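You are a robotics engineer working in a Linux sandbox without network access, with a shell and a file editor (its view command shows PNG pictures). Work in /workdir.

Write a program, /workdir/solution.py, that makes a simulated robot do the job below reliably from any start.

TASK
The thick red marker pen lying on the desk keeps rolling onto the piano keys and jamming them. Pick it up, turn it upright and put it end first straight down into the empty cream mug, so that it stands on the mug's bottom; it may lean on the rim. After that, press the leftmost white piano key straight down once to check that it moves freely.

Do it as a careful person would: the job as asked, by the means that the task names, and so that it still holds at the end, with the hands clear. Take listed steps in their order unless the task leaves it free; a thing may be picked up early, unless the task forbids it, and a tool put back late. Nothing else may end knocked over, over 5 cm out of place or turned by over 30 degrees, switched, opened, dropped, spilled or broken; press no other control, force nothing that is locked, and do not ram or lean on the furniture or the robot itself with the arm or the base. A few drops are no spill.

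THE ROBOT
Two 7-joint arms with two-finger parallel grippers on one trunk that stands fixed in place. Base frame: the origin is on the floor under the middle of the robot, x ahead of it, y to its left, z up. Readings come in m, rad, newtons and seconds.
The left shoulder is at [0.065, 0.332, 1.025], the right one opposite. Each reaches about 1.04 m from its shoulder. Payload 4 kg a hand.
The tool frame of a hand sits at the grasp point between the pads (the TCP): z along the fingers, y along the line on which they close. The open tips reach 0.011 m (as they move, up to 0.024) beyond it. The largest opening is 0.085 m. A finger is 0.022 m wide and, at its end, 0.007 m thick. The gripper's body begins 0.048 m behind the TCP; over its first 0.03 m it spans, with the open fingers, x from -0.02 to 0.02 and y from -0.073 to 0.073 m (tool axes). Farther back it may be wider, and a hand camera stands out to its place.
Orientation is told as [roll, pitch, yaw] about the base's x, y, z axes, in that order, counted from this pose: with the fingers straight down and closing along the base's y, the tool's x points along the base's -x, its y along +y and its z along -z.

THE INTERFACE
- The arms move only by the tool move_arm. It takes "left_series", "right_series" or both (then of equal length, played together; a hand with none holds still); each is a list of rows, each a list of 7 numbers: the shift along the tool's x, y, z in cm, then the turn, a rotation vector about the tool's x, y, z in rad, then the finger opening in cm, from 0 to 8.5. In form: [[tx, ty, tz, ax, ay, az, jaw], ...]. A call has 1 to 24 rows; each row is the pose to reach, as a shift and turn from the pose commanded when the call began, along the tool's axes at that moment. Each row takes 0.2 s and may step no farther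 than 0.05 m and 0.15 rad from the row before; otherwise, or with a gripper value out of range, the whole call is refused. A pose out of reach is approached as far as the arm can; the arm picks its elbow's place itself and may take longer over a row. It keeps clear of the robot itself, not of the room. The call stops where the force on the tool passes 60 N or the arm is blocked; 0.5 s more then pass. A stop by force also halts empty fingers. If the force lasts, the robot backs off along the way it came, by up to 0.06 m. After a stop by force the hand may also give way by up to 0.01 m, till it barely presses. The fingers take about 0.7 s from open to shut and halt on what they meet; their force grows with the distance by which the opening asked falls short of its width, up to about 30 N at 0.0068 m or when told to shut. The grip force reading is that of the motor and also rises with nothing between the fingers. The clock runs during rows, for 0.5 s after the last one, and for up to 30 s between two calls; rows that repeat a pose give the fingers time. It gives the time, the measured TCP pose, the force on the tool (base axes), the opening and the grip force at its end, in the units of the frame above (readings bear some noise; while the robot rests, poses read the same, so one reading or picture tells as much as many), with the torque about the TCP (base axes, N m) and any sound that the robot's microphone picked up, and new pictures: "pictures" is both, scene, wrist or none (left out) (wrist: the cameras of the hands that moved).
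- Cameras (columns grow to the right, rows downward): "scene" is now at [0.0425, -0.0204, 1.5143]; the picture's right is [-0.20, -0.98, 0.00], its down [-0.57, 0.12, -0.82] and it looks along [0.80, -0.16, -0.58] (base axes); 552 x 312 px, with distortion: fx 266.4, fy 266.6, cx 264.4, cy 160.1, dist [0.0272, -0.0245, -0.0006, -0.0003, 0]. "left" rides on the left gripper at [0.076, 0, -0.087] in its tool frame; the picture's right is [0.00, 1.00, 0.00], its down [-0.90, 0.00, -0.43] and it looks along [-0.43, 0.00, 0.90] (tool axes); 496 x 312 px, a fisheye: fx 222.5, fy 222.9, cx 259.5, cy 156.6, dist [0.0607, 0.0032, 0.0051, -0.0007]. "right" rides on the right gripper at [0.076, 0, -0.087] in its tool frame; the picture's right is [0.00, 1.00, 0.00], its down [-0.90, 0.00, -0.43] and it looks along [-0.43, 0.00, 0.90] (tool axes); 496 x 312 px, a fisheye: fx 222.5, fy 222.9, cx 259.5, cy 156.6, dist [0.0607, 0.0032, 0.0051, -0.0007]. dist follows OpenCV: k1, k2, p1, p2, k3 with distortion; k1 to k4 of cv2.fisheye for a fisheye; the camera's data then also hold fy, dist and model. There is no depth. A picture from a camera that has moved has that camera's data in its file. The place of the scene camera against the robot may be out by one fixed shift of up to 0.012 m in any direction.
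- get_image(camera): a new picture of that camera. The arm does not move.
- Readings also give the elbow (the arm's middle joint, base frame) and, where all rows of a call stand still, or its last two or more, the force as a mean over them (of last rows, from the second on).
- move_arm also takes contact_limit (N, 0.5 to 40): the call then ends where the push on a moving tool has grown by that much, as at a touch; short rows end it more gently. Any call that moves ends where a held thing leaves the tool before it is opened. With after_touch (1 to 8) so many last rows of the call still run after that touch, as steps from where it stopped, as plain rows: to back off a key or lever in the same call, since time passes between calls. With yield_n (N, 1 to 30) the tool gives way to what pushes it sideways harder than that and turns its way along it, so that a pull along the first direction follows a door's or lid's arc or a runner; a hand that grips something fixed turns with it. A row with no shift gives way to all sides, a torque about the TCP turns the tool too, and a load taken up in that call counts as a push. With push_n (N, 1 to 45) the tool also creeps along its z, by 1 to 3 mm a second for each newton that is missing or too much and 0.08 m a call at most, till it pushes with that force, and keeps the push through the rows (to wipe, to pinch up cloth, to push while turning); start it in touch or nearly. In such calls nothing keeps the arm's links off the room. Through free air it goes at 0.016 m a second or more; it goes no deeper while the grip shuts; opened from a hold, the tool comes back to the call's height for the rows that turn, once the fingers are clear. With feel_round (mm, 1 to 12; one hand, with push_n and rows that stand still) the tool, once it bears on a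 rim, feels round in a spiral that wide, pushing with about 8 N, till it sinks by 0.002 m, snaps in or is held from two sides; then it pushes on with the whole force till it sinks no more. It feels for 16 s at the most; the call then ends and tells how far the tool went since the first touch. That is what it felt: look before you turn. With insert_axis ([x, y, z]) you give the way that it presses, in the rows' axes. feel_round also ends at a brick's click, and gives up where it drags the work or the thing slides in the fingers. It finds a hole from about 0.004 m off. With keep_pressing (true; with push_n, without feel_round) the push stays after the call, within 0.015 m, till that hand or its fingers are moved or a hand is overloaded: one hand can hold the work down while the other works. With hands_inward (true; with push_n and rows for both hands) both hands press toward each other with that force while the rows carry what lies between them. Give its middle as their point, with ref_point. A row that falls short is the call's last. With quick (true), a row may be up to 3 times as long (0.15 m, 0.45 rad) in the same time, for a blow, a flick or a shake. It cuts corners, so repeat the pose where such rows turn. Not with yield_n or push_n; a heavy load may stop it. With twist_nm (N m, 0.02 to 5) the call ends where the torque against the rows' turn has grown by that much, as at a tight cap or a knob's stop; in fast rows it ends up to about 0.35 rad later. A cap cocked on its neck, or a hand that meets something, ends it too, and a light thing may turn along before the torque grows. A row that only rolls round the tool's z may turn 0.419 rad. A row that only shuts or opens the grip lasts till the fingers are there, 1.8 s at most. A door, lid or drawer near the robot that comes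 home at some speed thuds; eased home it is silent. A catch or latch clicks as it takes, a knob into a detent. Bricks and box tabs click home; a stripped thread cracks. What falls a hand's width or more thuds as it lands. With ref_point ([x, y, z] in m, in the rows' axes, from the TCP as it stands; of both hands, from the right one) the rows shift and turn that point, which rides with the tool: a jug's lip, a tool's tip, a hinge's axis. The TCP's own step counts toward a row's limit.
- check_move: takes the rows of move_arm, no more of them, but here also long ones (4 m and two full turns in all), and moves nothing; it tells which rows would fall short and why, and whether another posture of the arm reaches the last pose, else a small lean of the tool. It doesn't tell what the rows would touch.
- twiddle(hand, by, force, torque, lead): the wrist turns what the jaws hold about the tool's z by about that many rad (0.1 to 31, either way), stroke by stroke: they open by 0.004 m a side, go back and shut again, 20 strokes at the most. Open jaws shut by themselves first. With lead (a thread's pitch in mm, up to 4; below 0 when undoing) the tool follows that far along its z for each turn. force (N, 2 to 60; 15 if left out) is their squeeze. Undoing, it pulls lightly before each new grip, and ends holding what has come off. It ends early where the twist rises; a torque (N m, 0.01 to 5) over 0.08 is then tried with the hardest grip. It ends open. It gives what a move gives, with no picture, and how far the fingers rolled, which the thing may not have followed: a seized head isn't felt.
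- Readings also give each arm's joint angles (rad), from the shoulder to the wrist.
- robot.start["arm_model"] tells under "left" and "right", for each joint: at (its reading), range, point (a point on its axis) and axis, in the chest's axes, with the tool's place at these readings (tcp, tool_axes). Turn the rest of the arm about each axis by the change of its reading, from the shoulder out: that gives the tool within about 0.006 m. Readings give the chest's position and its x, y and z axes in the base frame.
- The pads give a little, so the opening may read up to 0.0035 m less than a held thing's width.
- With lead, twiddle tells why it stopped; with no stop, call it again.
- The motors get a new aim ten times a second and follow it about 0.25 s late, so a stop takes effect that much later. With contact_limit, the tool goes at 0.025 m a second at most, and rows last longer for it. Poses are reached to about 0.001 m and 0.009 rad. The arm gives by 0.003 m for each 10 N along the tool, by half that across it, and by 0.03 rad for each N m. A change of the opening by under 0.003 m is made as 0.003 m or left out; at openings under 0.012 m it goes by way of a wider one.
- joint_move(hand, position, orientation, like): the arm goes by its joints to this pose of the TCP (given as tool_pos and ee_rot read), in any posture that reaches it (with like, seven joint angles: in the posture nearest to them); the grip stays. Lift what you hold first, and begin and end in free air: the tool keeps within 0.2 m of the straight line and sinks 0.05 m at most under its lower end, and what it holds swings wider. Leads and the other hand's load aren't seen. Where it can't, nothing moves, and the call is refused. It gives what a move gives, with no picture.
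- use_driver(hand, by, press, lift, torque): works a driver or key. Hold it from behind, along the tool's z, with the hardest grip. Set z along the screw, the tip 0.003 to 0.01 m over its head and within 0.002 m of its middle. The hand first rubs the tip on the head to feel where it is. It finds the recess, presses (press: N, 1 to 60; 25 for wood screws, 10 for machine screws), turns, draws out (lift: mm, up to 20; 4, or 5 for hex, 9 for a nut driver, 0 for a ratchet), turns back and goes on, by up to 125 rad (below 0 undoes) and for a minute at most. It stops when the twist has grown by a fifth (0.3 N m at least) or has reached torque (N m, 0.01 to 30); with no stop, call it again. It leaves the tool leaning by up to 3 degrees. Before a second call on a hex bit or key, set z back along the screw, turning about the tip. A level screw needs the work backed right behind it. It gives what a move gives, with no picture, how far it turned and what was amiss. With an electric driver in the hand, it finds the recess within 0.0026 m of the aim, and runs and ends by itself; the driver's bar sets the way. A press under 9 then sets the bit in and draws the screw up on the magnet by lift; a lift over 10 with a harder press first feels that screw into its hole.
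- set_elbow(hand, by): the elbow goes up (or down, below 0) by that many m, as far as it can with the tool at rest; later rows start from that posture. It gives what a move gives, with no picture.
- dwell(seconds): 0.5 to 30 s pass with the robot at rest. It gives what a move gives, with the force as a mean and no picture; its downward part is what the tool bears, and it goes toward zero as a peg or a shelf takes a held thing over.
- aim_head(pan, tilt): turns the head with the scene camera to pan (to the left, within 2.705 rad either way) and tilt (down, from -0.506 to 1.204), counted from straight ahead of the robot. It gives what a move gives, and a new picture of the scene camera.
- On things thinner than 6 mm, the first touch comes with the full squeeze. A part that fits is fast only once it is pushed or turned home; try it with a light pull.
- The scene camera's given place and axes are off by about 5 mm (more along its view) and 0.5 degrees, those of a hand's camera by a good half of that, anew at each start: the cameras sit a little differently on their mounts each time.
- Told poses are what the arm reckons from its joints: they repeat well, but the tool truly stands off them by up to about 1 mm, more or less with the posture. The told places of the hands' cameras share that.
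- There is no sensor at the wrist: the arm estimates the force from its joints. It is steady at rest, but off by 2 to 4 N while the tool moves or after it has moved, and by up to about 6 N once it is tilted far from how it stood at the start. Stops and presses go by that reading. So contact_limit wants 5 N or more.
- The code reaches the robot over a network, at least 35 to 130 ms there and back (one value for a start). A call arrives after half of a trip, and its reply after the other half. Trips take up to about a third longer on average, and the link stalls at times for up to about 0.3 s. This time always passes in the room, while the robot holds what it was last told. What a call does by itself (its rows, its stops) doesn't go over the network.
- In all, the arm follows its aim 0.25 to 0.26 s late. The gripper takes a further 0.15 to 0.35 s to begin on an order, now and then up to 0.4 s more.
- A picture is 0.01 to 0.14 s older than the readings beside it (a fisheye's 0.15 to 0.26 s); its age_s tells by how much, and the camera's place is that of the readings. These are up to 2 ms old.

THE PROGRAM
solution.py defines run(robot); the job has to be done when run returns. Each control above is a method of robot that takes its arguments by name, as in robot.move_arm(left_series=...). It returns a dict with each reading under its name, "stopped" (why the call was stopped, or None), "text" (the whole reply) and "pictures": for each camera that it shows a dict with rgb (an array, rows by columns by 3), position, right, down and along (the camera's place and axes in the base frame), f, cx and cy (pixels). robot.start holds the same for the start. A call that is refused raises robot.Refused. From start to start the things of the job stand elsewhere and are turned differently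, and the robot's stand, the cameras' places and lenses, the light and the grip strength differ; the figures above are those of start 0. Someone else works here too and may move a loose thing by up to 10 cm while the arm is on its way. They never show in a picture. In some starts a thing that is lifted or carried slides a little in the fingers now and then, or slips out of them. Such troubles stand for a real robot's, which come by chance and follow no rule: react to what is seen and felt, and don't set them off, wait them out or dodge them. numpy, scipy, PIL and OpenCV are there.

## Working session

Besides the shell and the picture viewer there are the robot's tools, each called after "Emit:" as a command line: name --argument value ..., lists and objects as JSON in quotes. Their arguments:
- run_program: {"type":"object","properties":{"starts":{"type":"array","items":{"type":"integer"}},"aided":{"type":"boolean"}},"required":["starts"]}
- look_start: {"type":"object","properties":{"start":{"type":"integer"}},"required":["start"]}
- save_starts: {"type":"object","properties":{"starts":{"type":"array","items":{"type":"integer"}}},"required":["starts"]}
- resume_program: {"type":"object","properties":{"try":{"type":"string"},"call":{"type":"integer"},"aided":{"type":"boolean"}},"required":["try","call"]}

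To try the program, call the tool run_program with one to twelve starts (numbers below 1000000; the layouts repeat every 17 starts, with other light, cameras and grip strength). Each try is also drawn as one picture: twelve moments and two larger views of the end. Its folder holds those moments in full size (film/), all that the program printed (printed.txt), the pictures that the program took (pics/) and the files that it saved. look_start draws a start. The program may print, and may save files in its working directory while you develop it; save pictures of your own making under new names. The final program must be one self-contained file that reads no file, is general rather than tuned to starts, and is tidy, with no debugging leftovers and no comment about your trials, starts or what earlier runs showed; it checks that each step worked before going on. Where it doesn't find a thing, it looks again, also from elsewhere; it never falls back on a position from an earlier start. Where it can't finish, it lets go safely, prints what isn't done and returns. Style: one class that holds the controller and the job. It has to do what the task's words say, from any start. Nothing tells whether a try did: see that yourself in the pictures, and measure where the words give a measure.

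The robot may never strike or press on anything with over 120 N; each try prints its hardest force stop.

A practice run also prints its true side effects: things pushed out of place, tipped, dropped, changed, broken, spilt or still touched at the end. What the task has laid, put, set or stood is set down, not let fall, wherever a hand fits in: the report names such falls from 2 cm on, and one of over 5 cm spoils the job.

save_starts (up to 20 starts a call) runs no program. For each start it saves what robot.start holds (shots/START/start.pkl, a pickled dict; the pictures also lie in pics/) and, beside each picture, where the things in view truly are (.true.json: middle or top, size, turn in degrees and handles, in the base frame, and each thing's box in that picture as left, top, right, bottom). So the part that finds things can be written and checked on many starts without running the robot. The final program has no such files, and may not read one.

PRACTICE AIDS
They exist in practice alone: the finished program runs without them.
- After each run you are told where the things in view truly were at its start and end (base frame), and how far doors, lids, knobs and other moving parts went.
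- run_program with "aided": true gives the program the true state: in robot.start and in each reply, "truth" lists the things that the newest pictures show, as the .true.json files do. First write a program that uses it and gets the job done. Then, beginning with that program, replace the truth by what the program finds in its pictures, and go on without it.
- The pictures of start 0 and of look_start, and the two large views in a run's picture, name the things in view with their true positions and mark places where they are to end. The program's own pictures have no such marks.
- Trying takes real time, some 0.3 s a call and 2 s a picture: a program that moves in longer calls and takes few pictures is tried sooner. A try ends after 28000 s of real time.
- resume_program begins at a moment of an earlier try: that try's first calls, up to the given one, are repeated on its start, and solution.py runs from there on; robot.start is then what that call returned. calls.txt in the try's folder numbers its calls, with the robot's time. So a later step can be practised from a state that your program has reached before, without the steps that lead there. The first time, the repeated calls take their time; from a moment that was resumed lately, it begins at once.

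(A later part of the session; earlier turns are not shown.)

Emit:
run_program --starts '[2006,2007,2008,2009,2010,2011,2012,2013,2014]'

```text
start 2006: the program ran to its end; ended at 139 s after 64 calls; force stops 0; side effects: none; picture: runs/024_start2006/film.png
truly, at the start (base frame, m): marker pen middle [0.692, 0.214, 0.939], turned -22.0 degrees; mug middle [0.909, 0.154, 0.977], turned -93.0 degrees; bottom c piano key middle [0.574, -0.082, 0.869], turned to -0.0 degrees (shut 0.0, open 4.0); bottom d piano key middle [0.574, -0.107, 0.869], turned to -0.0 degrees (shut 0.0, open 4.0); bottom e piano key middle [0.574, -0.133, 0.869], turned to -0.0 degrees (shut 0.0, open 4.0); bottom f piano key middle [0.573, -0.152, 0.869], turned to -0.0 degrees (shut 0.0, open 4.0); bottom g piano key middle [0.572, -0.177, 0.869], turned to -0.0 degrees (shut 0.0, open 4.0); modulation wheel middle [0.598, -0.039, 0.874], turned to 0.0 degrees (shut 0.0, open 40.0); bottom c sharp piano key middle [0.61, -0.093, 0.878], turned to -0.0 degrees (shut 0.0, open 4.0); bottom d sharp piano key middle [0.61, -0.121, 0.878], turned to -0.0 degrees (shut 0.0, open 4.0); pitch wheel middle [0.598, -0.004, 0.874], turned to 0.0 degrees (shut 0.0, open 40.0); bottom a piano key middle [0.572, -0.202, 0.869], turned to -0.0 degrees (shut 0.0, open 4.0); bottom f sharp piano key middle [0.61, -0.163, 0.878], turned to -0.0 degrees (shut 0.0, open 4.0); bottom b piano key middle [0.573, -0.227, 0.869], turned to -0.0 degrees (shut 0.0, open 4.0); bottom g sharp piano key middle [0.61, -0.189, 0.878], turned to -0.0 degrees (shut 0.0, open 4.0); low c piano key middle [0.574, -0.246, 0.869], turned to -0.0 degrees (shut 0.0, open 4.0)
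truly, at the end (base frame, m): marker pen middle [0.906, 0.179, 1.004], turned -15.0 degrees; mug middle [0.909, 0.154, 0.977], turned -93.0 degrees; bottom c piano key middle [0.574, -0.082, 0.869], turned to -0.0 degrees (shut 0.0, open 4.0); low d piano key middle [0.574, -0.271, 0.869], turned to -0.0 degrees (shut 0.0, open 4.0); low c piano key middle [0.574, -0.246, 0.869], turned to -0.0 degrees (shut 0.0, open 4.0); low e piano key middle [0.574, -0.297, 0.869], turned to -0.0 degrees (shut 0.0, open 4.0); bottom b piano key middle [0.573, -0.227, 0.869], turned to -0.0 degrees (shut 0.0, open 4.0); low f piano key middle [0.573, -0.316, 0.869], turned to -0.0 degrees (shut 0.0, open 4.0); low c sharp piano key middle [0.61, -0.258, 0.878], turned to -0.0 degrees (shut 0.0, open 4.0); low d sharp piano key middle [0.61, -0.285, 0.878], turned to -0.0 degrees (shut 0.0, open 4.0); bottom a piano key middle [0.572, -0.202, 0.869], turned to -0.0 degrees (shut 0.0, open 4.0); low g piano key middle [0.572, -0.341, 0.869], turned to -0.0 degrees (shut 0.0, open 4.0); bottom a sharp piano key middle [0.61, -0.216, 0.878], turned to -0.0 degrees (shut 0.0, open 4.0); low f sharp piano key middle [0.61, -0.327, 0.878], turned to -0.0 degrees (shut 0.0, open 4.0); bottom g piano key middle [0.572, -0.177, 0.869], turned to -0.0 degrees (shut 0.0, open 4.0); low a piano key middle [0.572, -0.366, 0.869], turned to -0.0 degrees (shut 0.0, open 4.0)
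truly, parts that move: bottom c piano key turns from 0 (shut) to 4 (open) degrees: -0 at the start, -0 to 3.7 on the way, -0 at the end; bottom d piano key turns from 0 (shut) to 4 (open) degrees: -0 at the start, -0 to -0 on the way, -0 at the end; bottom e piano key turns from 0 (shut) to 4 (open) degrees: -0 at the start, -0 to -0 on the way, -0 at the end; bottom f piano key turns from 0 (shut) to 4 (open) degrees: -0 at the start, -0 to -0 on the way, -0 at the end; bottom g piano key turns from 0 (shut) to 4 (open) degrees: -0 at the start, -0 to -0 on the way, -0 at the end; modulation wheel turns from 0 (shut) to 40 (open) degrees: 0 at the start, 0 to 0 on the way, 0 at the end; bottom c sharp piano key turns from 0 (shut) to 4 (open) degrees: -0 at the start, -0 to -0 on the way, -0 at the end; bottom d sharp piano key turns from 0 (shut) to 4 (open) degrees: -0 at the start, -0 to -0 on the way, -0 at the end
Done: the pen is in the mug and the key moves.

start 2007: the program ran to its end; ended at 160 s after 72 calls; force stops 0; side effects: none; picture: runs/024_start2007/film.png
truly, at the start (base frame, m): marker pen middle [0.648, 0.085, 0.939], turned 142.0 degrees; mug middle [0.858, 0.137, 0.977], turned 8.0 degrees; bottom c piano key middle [0.474, -0.082, 0.869], turned to -0.0 degrees (shut 0.0, open 4.0); bottom d piano key middle [0.474, -0.107, 0.869], turned to -0.0 degrees (shut 0.0, open 4.0); bottom e piano key middle [0.474, -0.133, 0.869], turned to -0.0 degrees (shut 0.0, open 4.0); bottom f piano key middle [0.473, -0.152, 0.869], turned to -0.0 degrees (shut 0.0, open 4.0); bottom d sharp piano key middle [0.51, -0.121, 0.878], turned to -0.0 degrees (shut 0.0, open 4.0); bottom g piano key middle [0.472, -0.177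, 0.869], turned to -0.0 degrees (shut 0.0, open 4.0); bottom c sharp piano key middle [0.51, -0.093, 0.878], turned to -0.0 degrees (shut 0.0, open 4.0); bottom f sharp piano key middle [0.51, -0.163, 0.878], turned to -0.0 degrees (shut 0.0, open 4.0); bottom a piano key middle [0.472, -0.202, 0.869], turned to -0.0 degrees (shut 0.0, open 4.0); modulation wheel middle [0.498, -0.039, 0.874], turned to 0.0 degrees (shut 0.0, open 40.0); bottom g sharp piano key middle [0.51, -0.189, 0.878], turned to -0.0 degrees (shut 0.0, open 4.0); bottom b piano key middle [0.473, -0.227, 0.869], turned to -0.0 degrees (shut 0.0, open 4.0); bottom a sharp piano key middle [0.51, -0.216, 0.878], turned to -0.0 degrees (shut 0.0, open 4.0); pitch wheel middle [0.498, -0.004, 0.874], turned to 0.0 degrees (shut 0.0, open 40.0)
truly, at the end (base frame, m): marker pen middle [0.841, 0.136, 1.004], turned 6.0 degrees; mug middle [0.858, 0.137, 0.977], turned 8.0 degrees; bottom c piano key middle [0.474, -0.082, 0.869], turned to -0.0 degrees (shut 0.0, open 4.0); low c sharp piano key middle [0.51, -0.258, 0.878], turned to -0.0 degrees (shut 0.0, open 4.0); low d sharp piano key middle [0.51, -0.285, 0.878], turned to -0.0 degrees (shut 0.0, open 4.0); bottom a sharp piano key middle [0.51, -0.216, 0.878], turned to -0.0 degrees (shut 0.0, open 4.0); low f sharp piano key middle [0.51, -0.327, 0.878], turned to -0.0 degrees (shut 0.0, open 4.0); low d piano key middle [0.474, -0.271, 0.869], turned to -0.0 degrees (shut 0.0, open 4.0); low c piano key middle [0.474, -0.246, 0.869], turned to -0.0 degrees (shut 0.0, open 4.0); low e piano key middle [0.474, -0.297, 0.869], turned to -0.0 degrees (shut 0.0, open 4.0); bottom b piano key middle [0.473, -0.227, 0.869], turned to -0.0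 degrees (shut 0.0, open 4.0); bottom g sharp piano key middle [0.51, -0.189, 0.878], turned to -0.0 degrees (shut 0.0, open 4.0); low f piano key middle [0.473, -0.316, 0.869], turned to -0.0 degrees (shut 0.0, open 4.0); low g sharp piano key middle [0.51, -0.353, 0.878], turned to -0.0 degrees (shut 0.0, open 4.0); bottom a piano key middle [0.472, -0.202, 0.869], turned to -0.0 degrees (shut 0.0, open 4.0); low g piano key middle [0.472, -0.341, 0.869], turned to -0.0 degrees (shut 0.0, open 4.0)
truly, parts that move: bottom c piano key turns from 0 (shut) to 4 (open) degrees: -0 at the start, -0 to 3.7 on the way, -0 at the end; bottom d piano key turns from 0 (shut) to 4 (open) degrees: -0 at the start, -0 to -0 on the way, -0 at the end; bottom e piano key turns from 0 (shut) to 4 (open) degrees: -0 at the start, -0 to -0 on the way, -0 at the end; bottom f piano key turns from 0 (shut) to 4 (open) degrees: -0 at the start, -0 to -0 on the way, -0 at the end; bottom d sharp piano key turns from 0 (shut) to 4 (open) degrees: -0 at the start, -0 to -0 on the way, -0 at the end; bottom g piano key turns from 0 (shut) to 4 (open) degrees: -0 at the start, -0 to -0 on the way, -0 at the end; bottom c sharp piano key turns from 0 (shut) to 4 (open) degrees: -0 at the start, -0 to -0 on the way, -0 at the end; bottom f sharp piano key turns from 0 (shut) to 4 (open) degrees: -0 at the start, -0 to -0 on the way, -0 at the end
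Starting on the pen again: the pen does not lie where it was seen.
Done: the pen is in the mug and the key moves.

start 2008: the program ran to its end; ended at 141 s after 61 calls; force stops 0; side effects: none; picture: runs/024_start2008/film.png
truly, at the start (base frame, m): marker pen middle [0.62, 0.213, 0.939], turned -92.0 degrees; mug middle [0.98, 0.173, 0.977], turned -123.0 degrees; bottom c piano key middle [0.574, -0.032, 0.869], turned to -0.0 degrees (shut 0.0, open 4.0); bottom d piano key middle [0.574, -0.057, 0.869], turned to -0.0 degrees (shut 0.0, open 4.0); bottom e piano key middle [0.574, -0.083, 0.869], turned to -0.0 degrees (shut 0.0, open 4.0); bottom f piano key middle [0.573, -0.102, 0.869], turned to -0.0 degrees (shut 0.0, open 4.0); bottom g piano key middle [0.572, -0.127, 0.869], turned to -0.0 degrees (shut 0.0, open 4.0); bottom a piano key middle [0.572, -0.152, 0.869], turned to -0.0 degrees (shut 0.0, open 4.0); bottom c sharp piano key middle [0.61, -0.043, 0.878], turned to -0.0 degrees (shut 0.0, open 4.0); bottom d sharp piano key middle [0.61, -0.071, 0.878], turned to -0.0 degrees (shut 0.0, open 4.0); modulation wheel middle [0.598, 0.011, 0.874], turned to 0.0 degrees (shut 0.0, open 40.0); bottom f sharp piano key middle [0.61, -0.113, 0.878], turned to -0.0 degrees (shut 0.0, open 4.0); bottom b piano key middle [0.573, -0.177, 0.869], turned to -0.0 degrees (shut 0.0, open 4.0); pitch wheel middle [0.598, 0.046, 0.874], turned to 0.0 degrees (shut 0.0, open 40.0); bottom g sharp piano key middle [0.61, -0.139, 0.878], turned to -0.0 degrees (shut 0.0, open 4.0); low c piano key middle [0.574, -0.196, 0.869], turned to -0.0 degrees (shut 0.0, open 4.0)
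truly, at the end (base frame, m): marker pen middle [0.992, 0.191, 1.004], turned -5.0 degrees; mug middle [0.98, 0.173, 0.977], turned -123.0 degrees; bottom c piano key middle [0.574, -0.032, 0.869], turned to -0.0 degrees (shut 0.0, open 4.0); low f piano key middle [0.573, -0.266, 0.869], turned to -0.0 degrees (shut 0.0, open 4.0); low g piano key middle [0.572, -0.291, 0.869], turned to -0.0 degrees (shut 0.0, open 4.0); low e piano key middle [0.574, -0.247, 0.869], turned to -0.0 degrees (shut 0.0, open 4.0); low a piano key middle [0.572, -0.316, 0.869], turned to -0.0 degrees (shut 0.0, open 4.0); low d piano key middle [0.574, -0.221, 0.869], turned to -0.0 degrees (shut 0.0, open 4.0); low f sharp piano key middle [0.61, -0.277, 0.878], turned to -0.0 degrees (shut 0.0, open 4.0); low g sharp piano key middle [0.61, -0.303, 0.878], turned to -0.0 degrees (shut 0.0, open 4.0); low d sharp piano key middle [0.61, -0.235, 0.878], turned to -0.0 degrees (shut 0.0, open 4.0); low b piano key middle [0.573, -0.341, 0.869], turned to -0.0 degrees (shut 0.0, open 4.0); low c piano key middle [0.574, -0.196, 0.869], turned to -0.0 degrees (shut 0.0, open 4.0); low a sharp piano key middle [0.61, -0.33, 0.878], turned to -0.0 degrees (shut 0.0, open 4.0); low c sharp piano key middle [0.61, -0.208, 0.878], turned to -0.0 degrees (shut 0.0, open 4.0); middle c piano key middle [0.574, -0.36, 0.869], turned to -0.0 degrees (shut 0.0, open 4.0)
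truly, parts that move: bottom c piano key turns from 0 (shut) to 4 (open) degrees: -0 at the start, -0 to 3.7 on the way, -0 at the end; bottom d piano key turns from 0 (shut) to 4 (open) degrees: -0 at the start, -0 to -0 on the way, -0 at the end; bottom e piano key turns from 0 (shut) to 4 (open) degrees: -0 at the start, -0 to -0 on the way, -0 at the end; bottom f piano key turns from 0 (shut) to 4 (open) degrees: -0 at the start, -0 to -0 on the way, -0 at the end; bottom g piano key turns from 0 (shut) to 4 (open) degrees: -0 at the start, -0 to -0 on the way, -0 at the end; bottom a piano key turns from 0 (shut) to 4 (open) degrees: -0 at the start, -0 to -0 on the way, -0 at the end; bottom c sharp piano key turns from 0 (shut) to 4 (open) degrees: -0 at the start, -0 to -0 on the way, -0 at the end; bottom d sharp piano key turns from 0 (shut) to 4 (open) degrees: -0 at the start, -0 to -0 on the way, -0 at the end
Done: the pen is in the mug and the key moves.

start 2009: the program ran to its end; ended at 133 s after 60 calls; force stops 0; side effects: none; picture: runs/024_start2009/film.png
truly, at the start (base frame, m): marker pen middle [0.652, 0.088, 0.939], turned -40.0 degrees; mug middle [0.876, 0.111, 0.977], turned 179.0 degrees; bottom c piano key middle [0.524, -0.132, 0.869], turned to -0.0 degrees (shut 0.0, open 4.0); bottom d piano key middle [0.524, -0.157, 0.869], turned to -0.0 degrees (shut 0.0, open 4.0); bottom e piano key middle [0.524, -0.183, 0.869], turned to -0.0 degrees (shut 0.0, open 4.0); bottom f piano key middle [0.523, -0.202, 0.869], turned to -0.0 degrees (shut 0.0, open 4.0); bottom g piano key middle [0.522, -0.227, 0.869], turned to -0.0 degrees (shut 0.0, open 4.0); bottom a piano key middle [0.522, -0.252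, 0.869], turned to -0.0 degrees (shut 0.0, open 4.0); bottom d sharp piano key middle [0.56, -0.171, 0.878], turned to -0.0 degrees (shut 0.0, open 4.0); bottom c sharp piano key middle [0.56, -0.143, 0.878], turned to -0.0 degrees (shut 0.0, open 4.0); bottom f sharp piano key middle [0.56, -0.213, 0.878], turned to -0.0 degrees (shut 0.0, open 4.0); bottom b piano key middle [0.523, -0.277, 0.869], turned to -0.0 degrees (shut 0.0, open 4.0); modulation wheel middle [0.548, -0.089, 0.874], turned to 0.0 degrees (shut 0.0, open 40.0); bottom g sharp piano key middle [0.56, -0.239, 0.878], turned to -0.0 degrees (shut 0.0, open 4.0); low c piano key middle [0.524, -0.296, 0.869], turned to -0.0 degrees (shut 0.0, open 4.0); bottom a sharp piano key middle [0.56, -0.266, 0.878], turned to -0.0 degrees (shut 0.0, open 4.0)
truly, at the end (base frame, m): marker pen middle [0.896, 0.122, 1.004], turned -19.0 degrees; mug middle [0.876, 0.111, 0.977], turned 179.0 degrees; bottom c piano key middle [0.524, -0.132, 0.869], turned to -0.0 degrees (shut 0.0, open 4.0); bottom a sharp piano key middle [0.56, -0.266, 0.878], turned to -0.0 degrees (shut 0.0, open 4.0); bottom b piano key middle [0.523, -0.277, 0.869], turned to -0.0 degrees (shut 0.0, open 4.0); bottom g sharp piano key middle [0.56, -0.239, 0.878], turned to -0.0 degrees (shut 0.0, open 4.0); bottom a piano key middle [0.522, -0.252, 0.869], turned to -0.0 degrees (shut 0.0, open 4.0); low c sharp piano key middle [0.56, -0.308, 0.878], turned to -0.0 degrees (shut 0.0, open 4.0); low c piano key middle [0.524, -0.296, 0.869], turned to -0.0 degrees (shut 0.0, open 4.0); bottom g piano key middle [0.522, -0.227, 0.869], turned to -0.0 degrees (shut 0.0, open 4.0); bottom f sharp piano key middle [0.56, -0.213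, 0.878], turned to -0.0 degrees (shut 0.0, open 4.0); low d piano key middle [0.524, -0.321, 0.869], turned to -0.0 degrees (shut 0.0, open 4.0); low d sharp piano key middle [0.56, -0.335, 0.878], turned to -0.0 degrees (shut 0.0, open 4.0); bottom f piano key middle [0.523, -0.202, 0.869], turned to -0.0 degrees (shut 0.0, open 4.0); low e piano key middle [0.524, -0.347, 0.869], turned to -0.0 degrees (shut 0.0, open 4.0); bottom e piano key middle [0.524, -0.183, 0.869], turned to -0.0 degrees (shut 0.0, open 4.0)
truly, parts that move: bottom c piano key turns from 0 (shut) to 4 (open) degrees: -0 at the start, -0 to 3.7 on the way, -0 at the end; bottom d piano key turns from 0 (shut) to 4 (open) degrees: -0 at the start, -0 to -0 on the way, -0 at the end; bottom e piano key turns from 0 (shut) to 4 (open) degrees: -0 at the start, -0 to -0 on the way, -0 at the end; bottom f piano key turns from 0 (shut) to 4 (open) degrees: -0 at the start, -0 to -0 on the way, -0 at the end; bottom g piano key turns from 0 (shut) to 4 (open) degrees: -0 at the start, -0 to -0 on the way, -0 at the end; bottom a piano key turns from 0 (shut) to 4 (open) degrees: -0 at the start, -0 to -0 on the way, -0 at the end; bottom d sharp piano key turns from 0 (shut) to 4 (open) degrees: -0 at the start, -0 to -0 on the way, -0 at the end; bottom c sharp piano key turns from 0 (shut) to 4 (open) degrees: -0 at the start, -0 to -0 on the way, -0 at the end
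Done: the pen is in the mug and the key moves.

start 2010: the program ran to its end; ended at 132 s after 61 calls; force stops 0; side effects: none; picture: runs/024_start2010/film.png
truly, at the start (base frame, m): marker pen middle [0.716, 0.104, 0.939], turned -72.0 degrees; mug middle [0.824, 0.164, 0.977], turned 85.0 degrees; bottom c piano key middle [0.524, -0.082, 0.869], turned to -0.0 degrees (shut 0.0, open 4.0); bottom e piano key middle [0.524, -0.133, 0.869], turned to -0.0 degrees (shut 0.0, open 4.0); bottom f piano key middle [0.523, -0.152, 0.869], turned to -0.0 degrees (shut 0.0, open 4.0); bottom d piano key middle [0.524, -0.107, 0.869], turned to -0.0 degrees (shut 0.0, open 4.0); bottom g piano key middle [0.522, -0.177, 0.869], turned to -0.0 degrees (shut 0.0, open 4.0); bottom a piano key middle [0.522, -0.202, 0.869], turned to -0.0 degrees (shut 0.0, open 4.0); bottom d sharp piano key middle [0.56, -0.121, 0.878], turned to -0.0 degrees (shut 0.0, open 4.0); bottom c sharp piano key middle [0.56, -0.093, 0.878], turned to -0.0 degrees (shut 0.0, open 4.0); bottom f sharp piano key middle [0.56, -0.163, 0.878], turned to -0.0 degrees (shut 0.0, open 4.0); bottom b piano key middle [0.523, -0.227, 0.869], turned to -0.0 degrees (shut 0.0, open 4.0); bottom g sharp piano key middle [0.56, -0.189, 0.878], turned to -0.0 degrees (shut 0.0, open 4.0); modulation wheel middle [0.548, -0.039, 0.874], turned to 0.0 degrees (shut 0.0, open 40.0); low c piano key middle [0.524, -0.246, 0.869], turned to -0.0 degrees (shut 0.0, open 4.0); bottom a sharp piano key middle [0.56, -0.216, 0.878], turned to -0.0 degrees (shut 0.0, open 4.0)
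truly, at the end (base frame, m): marker pen middle [0.819, 0.156, 1.004], turned -18.0 degrees; mug middle [0.824, 0.164, 0.977], turned 85.0 degrees; bottom c piano key middle [0.524, -0.082, 0.869], turned to -0.0 degrees (shut 0.0, open 4.0); low c sharp piano key middle [0.56, -0.258, 0.878], turned to -0.0 degrees (shut 0.0, open 4.0); low d sharp piano key middle [0.56, -0.285, 0.878], turned to -0.0 degrees (shut 0.0, open 4.0); low d piano key middle [0.524, -0.271, 0.869], turned to -0.0 degrees (shut 0.0, open 4.0); low c piano key middle [0.524, -0.246, 0.869], turned to -0.0 degrees (shut 0.0, open 4.0); low e piano key middle [0.524, -0.297, 0.869], turned to -0.0 degrees (shut 0.0, open 4.0); bottom b piano key middle [0.523, -0.227, 0.869], turned to -0.0 degrees (shut 0.0, open 4.0); low f piano key middle [0.523, -0.316, 0.869], turned to -0.0 degrees (shut 0.0, open 4.0); bottom a sharp piano key middle [0.56, -0.216, 0.878], turned to -0.0 degrees (shut 0.0, open 4.0); low f sharp piano key middle [0.56, -0.327, 0.878], turned to -0.0 degrees (shut 0.0, open 4.0); bottom a piano key middle [0.522, -0.202, 0.869], turned to -0.0 degrees (shut 0.0, open 4.0); low g piano key middle [0.522, -0.341, 0.869], turned to -0.0 degrees (shut 0.0, open 4.0); bottom g sharp piano key middle [0.56, -0.189, 0.878], turned to -0.0 degrees (shut 0.0, open 4.0); low g sharp piano key middle [0.56, -0.353, 0.878], turned to -0.0 degrees (shut 0.0, open 4.0)
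truly, parts that move: bottom c piano key turns from 0 (shut) to 4 (open) degrees: -0 at the start, -0 to 3.7 on the way, -0 at the end; bottom e piano key turns from 0 (shut) to 4 (open) degrees: -0 at the start, -0 to -0 on the way, -0 at the end; bottom f piano key turns from 0 (shut) to 4 (open) degrees: -0 at the start, -0 to -0 on the way, -0 at the end; bottom d piano key turns from 0 (shut) to 4 (open) degrees: -0 at the start, -0 to -0 on the way, -0 at the end; bottom g piano key turns from 0 (shut) to 4 (open) degrees: -0 at the start, -0 to -0 on the way, -0 at the end; bottom a piano key turns from 0 (shut) to 4 (open) degrees: -0 at the start, -0 to -0 on the way, -0 at the end; bottom d sharp piano key turns from 0 (shut) to 4 (open) degrees: -0 at the start, -0 to -0 on the way, -0 at the end; bottom c sharp piano key turns from 0 (shut) to 4 (open) degrees: -0 at the start, -0 to -0 on the way, -0 at the end
Done: the pen is in the mug and the key moves.

start 2011: the program ran to its end; ended at 161 s after 73 calls; force stops 0; side effects: none; picture: runs/024_start2011/film.png
truly, at the start (base frame, m): marker pen middle [0.642, 0.168, 0.939], turned -109.0 degrees; mug middle [0.792, 0.18, 0.977], turned -25.0 degrees; bottom c piano key middle [0.474, -0.082, 0.869], turned to -0.0 degrees (shut 0.0, open 4.0); bottom d piano key middle [0.474, -0.107, 0.869], turned to -0.0 degrees (shut 0.0, open 4.0); bottom e piano key middle [0.474, -0.133, 0.869], turned to -0.0 degrees (shut 0.0, open 4.0); bottom f piano key middle [0.473, -0.152, 0.869], turned to -0.0 degrees (shut 0.0, open 4.0); bottom g piano key middle [0.472, -0.177, 0.869], turned to -0.0 degrees (shut 0.0, open 4.0); bottom d sharp piano key middle [0.51,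 -0.121, 0.878], turned to -0.0 degrees (shut 0.0, open 4.0); bottom c sharp piano key middle [0.51, -0.093, 0.878], turned to -0.0 degrees (shut 0.0, open 4.0); bottom f sharp piano key middle [0.51, -0.163, 0.878], turned to -0.0 degrees (shut 0.0, open 4.0); bottom a piano key middle [0.472, -0.202, 0.869], turned to -0.0 degrees (shut 0.0, open 4.0); bottom g sharp piano key middle [0.51, -0.189, 0.878], turned to -0.0 degrees (shut 0.0, open 4.0); modulation wheel middle [0.498, -0.039, 0.874], turned to 0.0 degrees (shut 0.0, open 40.0); bottom b piano key middle [0.473, -0.227, 0.869], turned to -0.0 degrees (shut 0.0, open 4.0); bottom a sharp piano key middle [0.51, -0.216, 0.878], turned to -0.0 degrees (shut 0.0, open 4.0); pitch wheel middle [0.498, -0.004, 0.874], turned to 0.0 degrees (shut 0.0, open 40.0)
truly, at the end (base frame, m): marker pen middle [0.777, 0.188, 1.004], turned -8.0 degrees; mug middle [0.792, 0.18, 0.977], turned -25.0 degrees; bottom c piano key middle [0.474, -0.082, 0.869], turned to -0.0 degrees (shut 0.0, open 4.0); low c sharp piano key middle [0.51, -0.258, 0.878], turned to -0.0 degrees (shut 0.0, open 4.0); low d sharp piano key middle [0.51, -0.285, 0.878], turned to -0.0 degrees (shut 0.0, open 4.0); bottom a sharp piano key middle [0.51, -0.216, 0.878], turned to -0.0 degrees (shut 0.0, open 4.0); low f sharp piano key middle [0.51, -0.327, 0.878], turned to -0.0 degrees (shut 0.0, open 4.0); low d piano key middle [0.474, -0.271, 0.869], turned to -0.0 degrees (shut 0.0, open 4.0); low c piano key middle [0.474, -0.246, 0.869], turned to -0.0 degrees (shut 0.0, open 4.0); low e piano key middle [0.474, -0.297, 0.869], turned to -0.0 degrees (shut 0.0, open 4.0); bottom b piano key middle [0.473, -0.227, 0.869], turned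 to -0.0 degrees (shut 0.0, open 4.0); low f piano key middle [0.473, -0.316, 0.869], turned to -0.0 degrees (shut 0.0, open 4.0); bottom g sharp piano key middle [0.51, -0.189, 0.878], turned to -0.0 degrees (shut 0.0, open 4.0); low g sharp piano key middle [0.51, -0.353, 0.878], turned to -0.0 degrees (shut 0.0, open 4.0); bottom a piano key middle [0.472, -0.202, 0.869], turned to -0.0 degrees (shut 0.0, open 4.0); low g piano key middle [0.472, -0.341, 0.869], turned to -0.0 degrees (shut 0.0, open 4.0)
truly, parts that move: bottom c piano key turns from 0 (shut) to 4 (open) degrees: -0 at the start, -0 to 3.7 on the way, -0 at the end; bottom d piano key turns from 0 (shut) to 4 (open) degrees: -0 at the start, -0 to -0 on the way, -0 at the end; bottom e piano key turns from 0 (shut) to 4 (open) degrees: -0 at the start, -0 to -0 on the way, -0 at the end; bottom f piano key turns from 0 (shut) to 4 (open) degrees: -0 at the start, -0 to -0 on the way, -0 at the end; bottom g piano key turns from 0 (shut) to 4 (open) degrees: -0 at the start, -0 to -0 on the way, -0 at the end; bottom d sharp piano key turns from 0 (shut) to 4 (open) degrees: -0 at the start, -0 to -0 on the way, -0 at the end; bottom c sharp piano key turns from 0 (shut) to 4 (open) degrees: -0 at the start, -0 to -0 on the way, -0 at the end; bottom f sharp piano key turns from 0 (shut) to 4 (open) degrees: -0 at the start, -0 to -0 on the way, -0 at the end
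Starting on the pen again: the pen does not lie where it was seen.
Done: the pen is in the mug and the key moves.

start 2012: the program ran to its end; ended at 156 s after 72 calls; force stops 0; side effects: none; picture: runs/024_start2012/film.png
truly, at the start (base frame, m): marker pen middle [0.603, 0.102, 0.939], turned 62.0 degrees; mug middle [0.838, 0.101, 0.977], turned 25.0 degrees; bottom c piano key middle [0.524, -0.132, 0.869], turned to -0.0 degrees (shut 0.0, open 4.0); bottom d piano key middle [0.524, -0.157, 0.869], turned to -0.0 degrees (shut 0.0, open 4.0); modulation wheel middle [0.548, -0.089, 0.874], turned to 0.0 degrees (shut 0.0, open 40.0); bottom e piano key middle [0.524, -0.183, 0.869], turned to -0.0 degrees (shut 0.0, open 4.0); pitch wheel middle [0.548, -0.054, 0.874], turned to 0.0 degrees (shut 0.0, open 40.0); bottom c sharp piano key middle [0.56, -0.143, 0.878], turned to -0.0 degrees (shut 0.0, open 4.0); bottom f piano key middle [0.523, -0.202, 0.869], turned to -0.0 degrees (shut 0.0, open 4.0); bottom d sharp piano key middle [0.56, -0.171, 0.878], turned to -0.0 degrees (shut 0.0, open 4.0); bottom g piano key middle [0.522, -0.227, 0.869], turned to -0.0 degrees (shut 0.0, open 4.0); bottom f sharp piano key middle [0.56, -0.213, 0.878], turned to -0.0 degrees (shut 0.0, open 4.0); bottom a piano key middle [0.522, -0.252, 0.869], turned to -0.0 degrees (shut 0.0, open 4.0); bottom g sharp piano key middle [0.56, -0.239, 0.878], turned to -0.0 degrees (shut 0.0, open 4.0); bottom b piano key middle [0.523, -0.277, 0.869], turned to -0.0 degrees (shut 0.0, open 4.0); bottom a sharp piano key middle [0.56, -0.266, 0.878], turned to -0.0 degrees (shut 0.0, open 4.0)
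truly, at the end (base frame, m): marker pen middle [0.825, 0.103, 1.004], turned -23.0 degrees; mug middle [0.838, 0.101, 0.977], turned 25.0 degrees; bottom c piano key middle [0.524, -0.132, 0.869], turned to -0.0 degrees (shut 0.0, open 4.0); bottom a sharp piano key middle [0.56, -0.266, 0.878], turned to -0.0 degrees (shut 0.0, open 4.0); bottom b piano key middle [0.523, -0.277, 0.869], turned to -0.0 degrees (shut 0.0, open 4.0); bottom g sharp piano key middle [0.56, -0.239, 0.878], turned to -0.0 degrees (shut 0.0, open 4.0); bottom a piano key middle [0.522, -0.252, 0.869], turned to -0.0 degrees (shut 0.0, open 4.0); low c sharp piano key middle [0.56, -0.308, 0.878], turned to -0.0 degrees (shut 0.0, open 4.0); low c piano key middle [0.524, -0.296, 0.869], turned to -0.0 degrees (shut 0.0, open 4.0); bottom g piano key middle [0.522, -0.227, 0.869], turned to -0.0 degrees (shut 0.0, open 4.0); bottom f sharp piano key middle [0.56, -0.213, 0.878], turned to -0.0 degrees (shut 0.0, open 4.0); low d piano key middle [0.524, -0.321, 0.869], turned to -0.0 degrees (shut 0.0, open 4.0); low d sharp piano key middle [0.56, -0.335, 0.878], turned to -0.0 degrees (shut 0.0, open 4.0); bottom f piano key middle [0.523, -0.202, 0.869], turned to -0.0 degrees (shut 0.0, open 4.0); low e piano key middle [0.524, -0.347, 0.869], turned to -0.0 degrees (shut 0.0, open 4.0); bottom e piano key middle [0.524, -0.183, 0.869], turned to -0.0 degrees (shut 0.0, open 4.0)
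truly, parts that move: bottom c piano key turns from 0 (shut) to 4 (open) degrees: -0 at the start, -0 to 3.7 on the way, -0 at the end; bottom d piano key turns from 0 (shut) to 4 (open) degrees: -0 at the start, -0 to -0 on the way, -0 at the end; modulation wheel turns from 0 (shut) to 40 (open) degrees: 0 at the start, 0 to 0 on the way, 0 at the end; bottom e piano key turns from 0 (shut) to 4 (open) degrees: -0 at the start, -0 to -0 on the way, -0 at the end; pitch wheel turns from 0 (shut) to 40 (open) degrees: 0 at the start, 0 to 0 on the way, 0 at the end; bottom c sharp piano key turns from 0 (shut) to 4 (open) degrees: -0 at the start, -0 to -0 on the way, -0 at the end; bottom f piano key turns from 0 (shut) to 4 (open) degrees: -0 at the start, -0 to -0 on the way, -0 at the end; bottom d sharp piano key turns from 0 (shut) to 4 (open) degrees: -0 at the start, -0 to -0 on the way, -0 at the end
Starting on the pen again: the pen does not lie where it was seen.
Done: the pen is in the mug and the key moves.

start 2013: the program ran to its end; ended at 129 s after 60 calls; force stops 0; side effects: none; picture: runs/024_start2013/film.png
truly, at the start (base frame, m): marker pen middle [0.583, 0.23, 0.939], turned 13.0 degrees; mug middle [0.87, 0.198, 0.977], turned 12.0 degrees; bottom c piano key middle [0.474, -0.032, 0.869], turned to -0.0 degrees (shut 0.0, open 4.0); bottom f piano key middle [0.473, -0.102, 0.869], turned to -0.0 degrees (shut 0.0, open 4.0); bottom g piano key middle [0.472, -0.127, 0.869], turned to -0.0 degrees (shut 0.0, open 4.0); bottom e piano key middle [0.474, -0.083, 0.869], turned to -0.0 degrees (shut 0.0, open 4.0); bottom a piano key middle [0.472, -0.152, 0.869], turned to -0.0 degrees (shut 0.0, open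 4.0); bottom d piano key middle [0.474, -0.057, 0.869], turned to -0.0 degrees (shut 0.0, open 4.0); bottom f sharp piano key middle [0.51, -0.113, 0.878], turned to -0.0 degrees (shut 0.0, open 4.0); bottom g sharp piano key middle [0.51, -0.139, 0.878], turned to -0.0 degrees (shut 0.0, open 4.0); bottom b piano key middle [0.473, -0.177, 0.869], turned to -0.0 degrees (shut 0.0, open 4.0); bottom d sharp piano key middle [0.51, -0.071, 0.878], turned to -0.0 degrees (shut 0.0, open 4.0); bottom a sharp piano key middle [0.51, -0.166, 0.878], turned to -0.0 degrees (shut 0.0, open 4.0); bottom c sharp piano key middle [0.51, -0.043, 0.878], turned to -0.0 degrees (shut 0.0, open 4.0); low c piano key middle [0.474, -0.196, 0.869], turned to -0.0 degrees (shut 0.0, open 4.0); low d piano key middle [0.474, -0.221, 0.869], turned to -0.0 degrees (shut 0.0, open 4.0)
truly, at the end (base frame, m): marker pen middle [0.855, 0.201, 1.004], turned -15.0 degrees; mug middle [0.87, 0.198, 0.977], turned 12.0 degrees; bottom c piano key middle [0.474, -0.032, 0.869], turned to -0.0 degrees (shut 0.0, open 4.0); low f sharp piano key middle [0.51, -0.277, 0.878], turned to -0.0 degrees (shut 0.0, open 4.0); low g sharp piano key middle [0.51, -0.303, 0.878], turned to -0.0 degrees (shut 0.0, open 4.0); low d sharp piano key middle [0.51, -0.235, 0.878], turned to -0.0 degrees (shut 0.0, open 4.0); low a sharp piano key middle [0.51, -0.33, 0.878], turned to -0.0 degrees (shut 0.0, open 4.0); low c sharp piano key middle [0.51, -0.208, 0.878], turned to -0.0 degrees (shut 0.0, open 4.0); low f piano key middle [0.473, -0.266, 0.869], turned to -0.0 degrees (shut 0.0, open 4.0); low g piano key middle [0.472, -0.291, 0.869], turned to -0.0 degrees (shut 0.0, open 4.0); low e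 piano key middle [0.474, -0.247, 0.869], turned to -0.0 degrees (shut 0.0, open 4.0); low a piano key middle [0.472, -0.316, 0.869], turned to -0.0 degrees (shut 0.0, open 4.0); low d piano key middle [0.474, -0.221, 0.869], turned to -0.0 degrees (shut 0.0, open 4.0); low b piano key middle [0.473, -0.341, 0.869], turned to -0.0 degrees (shut 0.0, open 4.0); low c piano key middle [0.474, -0.196, 0.869], turned to -0.0 degrees (shut 0.0, open 4.0); middle c sharp piano key middle [0.51, -0.372, 0.878], turned to -0.0 degrees (shut 0.0, open 4.0)
truly, parts that move: bottom c piano key turns from 0 (shut) to 4 (open) degrees: -0 at the start, -0 to 3.7 on the way, -0 at the end; bottom f piano key turns from 0 (shut) to 4 (open) degrees: -0 at the start, -0 to -0 on the way, -0 at the end; bottom g piano key turns from 0 (shut) to 4 (open) degrees: -0 at the start, -0 to -0 on the way, -0 at the end; bottom e piano key turns from 0 (shut) to 4 (open) degrees: -0 at the start, -0 to -0 on the way, -0 at the end; bottom a piano key turns from 0 (shut) to 4 (open) degrees: -0 at the start, -0 to -0 on the way, -0 at the end; bottom d piano key turns from 0 (shut) to 4 (open) degrees: -0 at the start, -0 to -0 on the way, -0 at the end; bottom f sharp piano key turns from 0 (shut) to 4 (open) degrees: -0 at the start, -0 to -0 on the way, -0 at the end; bottom g sharp piano key turns from 0 (shut) to 4 (open) degrees: -0 at the start, -0 to -0 on the way, -0 at the end
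Done: the pen is in the mug and the key moves.

start 2014: the program ran to its end; ended at 126 s after 60 calls; force stops 0; side effects: none; picture: runs/024_start2014/film.png
truly, at the start (base frame, m): marker pen middle [0.591, 0.152, 0.939], turned 131.0 degrees; mug middle [0.847, 0.064, 0.977], turned 1.0 degrees; bottom c piano key middle [0.524, -0.082, 0.869], turned to -0.0 degrees (shut 0.0, open 4.0); bottom d piano key middle [0.524, -0.107, 0.869], turned to -0.0 degrees (shut 0.0, open 4.0); bottom e piano key middle [0.524, -0.133, 0.869], turned to -0.0 degrees (shut 0.0, open 4.0); bottom f piano key middle [0.523, -0.152, 0.869], turned to -0.0 degrees (shut 0.0, open 4.0); bottom g piano key middle [0.522, -0.177, 0.869], turned to -0.0 degrees (shut 0.0, open 4.0); bottom a piano key middle [0.522, -0.202, 0.869], turned to -0.0 degrees (shut 0.0, open 4.0); bottom d sharp piano key middle [0.56, -0.121, 0.878], turned to -0.0 degrees (shut 0.0, open 4.0); bottom c sharp piano key middle [0.56, -0.093, 0.878], turned to -0.0 degrees (shut 0.0, open 4.0); bottom f sharp piano key middle [0.56, -0.163, 0.878], turned to -0.0 degrees (shut 0.0, open 4.0); bottom b piano key middle [0.523, -0.227, 0.869], turned to -0.0 degrees (shut 0.0, open 4.0); modulation wheel middle [0.548, -0.039, 0.874], turned to 0.0 degrees (shut 0.0, open 40.0); bottom g sharp piano key middle [0.56, -0.189, 0.878], turned to -0.0 degrees (shut 0.0, open 4.0); low c piano key middle [0.524, -0.246, 0.869], turned to -0.0 degrees (shut 0.0, open 4.0); bottom a sharp piano key middle [0.56, -0.216, 0.878], turned to -0.0 degrees (shut 0.0, open 4.0)
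truly, at the end (base frame, m): marker pen middle [0.821, 0.07, 1.004], turned -23.0 degrees; mug middle [0.847, 0.064, 0.977], turned 1.0 degrees; bottom c piano key middle [0.524, -0.082, 0.869], turned to -0.0 degrees (shut 0.0, open 4.0); low c sharp piano key middle [0.56, -0.258, 0.878], turned to -0.0 degrees (shut 0.0, open 4.0); low d sharp piano key middle [0.56, -0.285, 0.878], turned to -0.0 degrees (shut 0.0, open 4.0); low d piano key middle [0.524, -0.271, 0.869], turned to -0.0 degrees (shut 0.0, open 4.0); low c piano key middle [0.524, -0.246, 0.869], turned to -0.0 degrees (shut 0.0, open 4.0); low e piano key middle [0.524, -0.297, 0.869], turned to -0.0 degrees (shut 0.0, open 4.0); bottom b piano key middle [0.523, -0.227, 0.869], turned to -0.0 degrees (shut 0.0, open 4.0); bottom a sharp piano key middle [0.56, -0.216, 0.878], turned to -0.0 degrees (shut 0.0, open 4.0); low f piano key middle [0.523, -0.316, 0.869], turned to -0.0 degrees (shut 0.0, open 4.0); low f sharp piano key middle [0.56, -0.327, 0.878], turned to -0.0 degrees (shut 0.0, open 4.0); bottom a piano key middle [0.522, -0.202, 0.869], turned to -0.0 degrees (shut 0.0, open 4.0); low g piano key middle [0.522, -0.341, 0.869], turned to -0.0 degrees (shut 0.0, open 4.0); bottom g sharp piano key middle [0.56, -0.189, 0.878], turned to -0.0 degrees (shut 0.0, open 4.0); low g sharp piano key middle [0.56, -0.353, 0.878], turned to -0.0 degrees (shut 0.0, open 4.0)
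truly, parts that move: bottom c piano key turns from 0 (shut) to 4 (open) degrees: -0 at the start, -0 to 3.7 on the way, -0 at the end; bottom d piano key turns from 0 (shut) to 4 (open) degrees: -0 at the start, -0 to -0 on the way, -0 at the end; bottom e piano key turns from 0 (shut) to 4 (open) degrees: -0 at the start, -0 to -0 on the way, -0 at the end; bottom f piano key turns from 0 (shut) to 4 (open) degrees: -0 at the start, -0 to -0 on the way, -0 at the end; bottom g piano key turns from 0 (shut) to 4 (open) degrees: -0 at the start, -0 to -0 on the way, -0 at the end; bottom a piano key turns from 0 (shut) to 4 (open) degrees: -0 at the start, -0 to -0 on the way, -0 at the end; bottom d sharp piano key turns from 0 (shut) to 4 (open) degrees: -0 at the start, -0 to -0 on the way, -0 at the end; bottom c sharp piano key turns from 0 (shut) to 4 (open) degrees: -0 at the start, -0 to -0 on the way, -0 at the end
Done: the pen is in the mug and the key moves.
```

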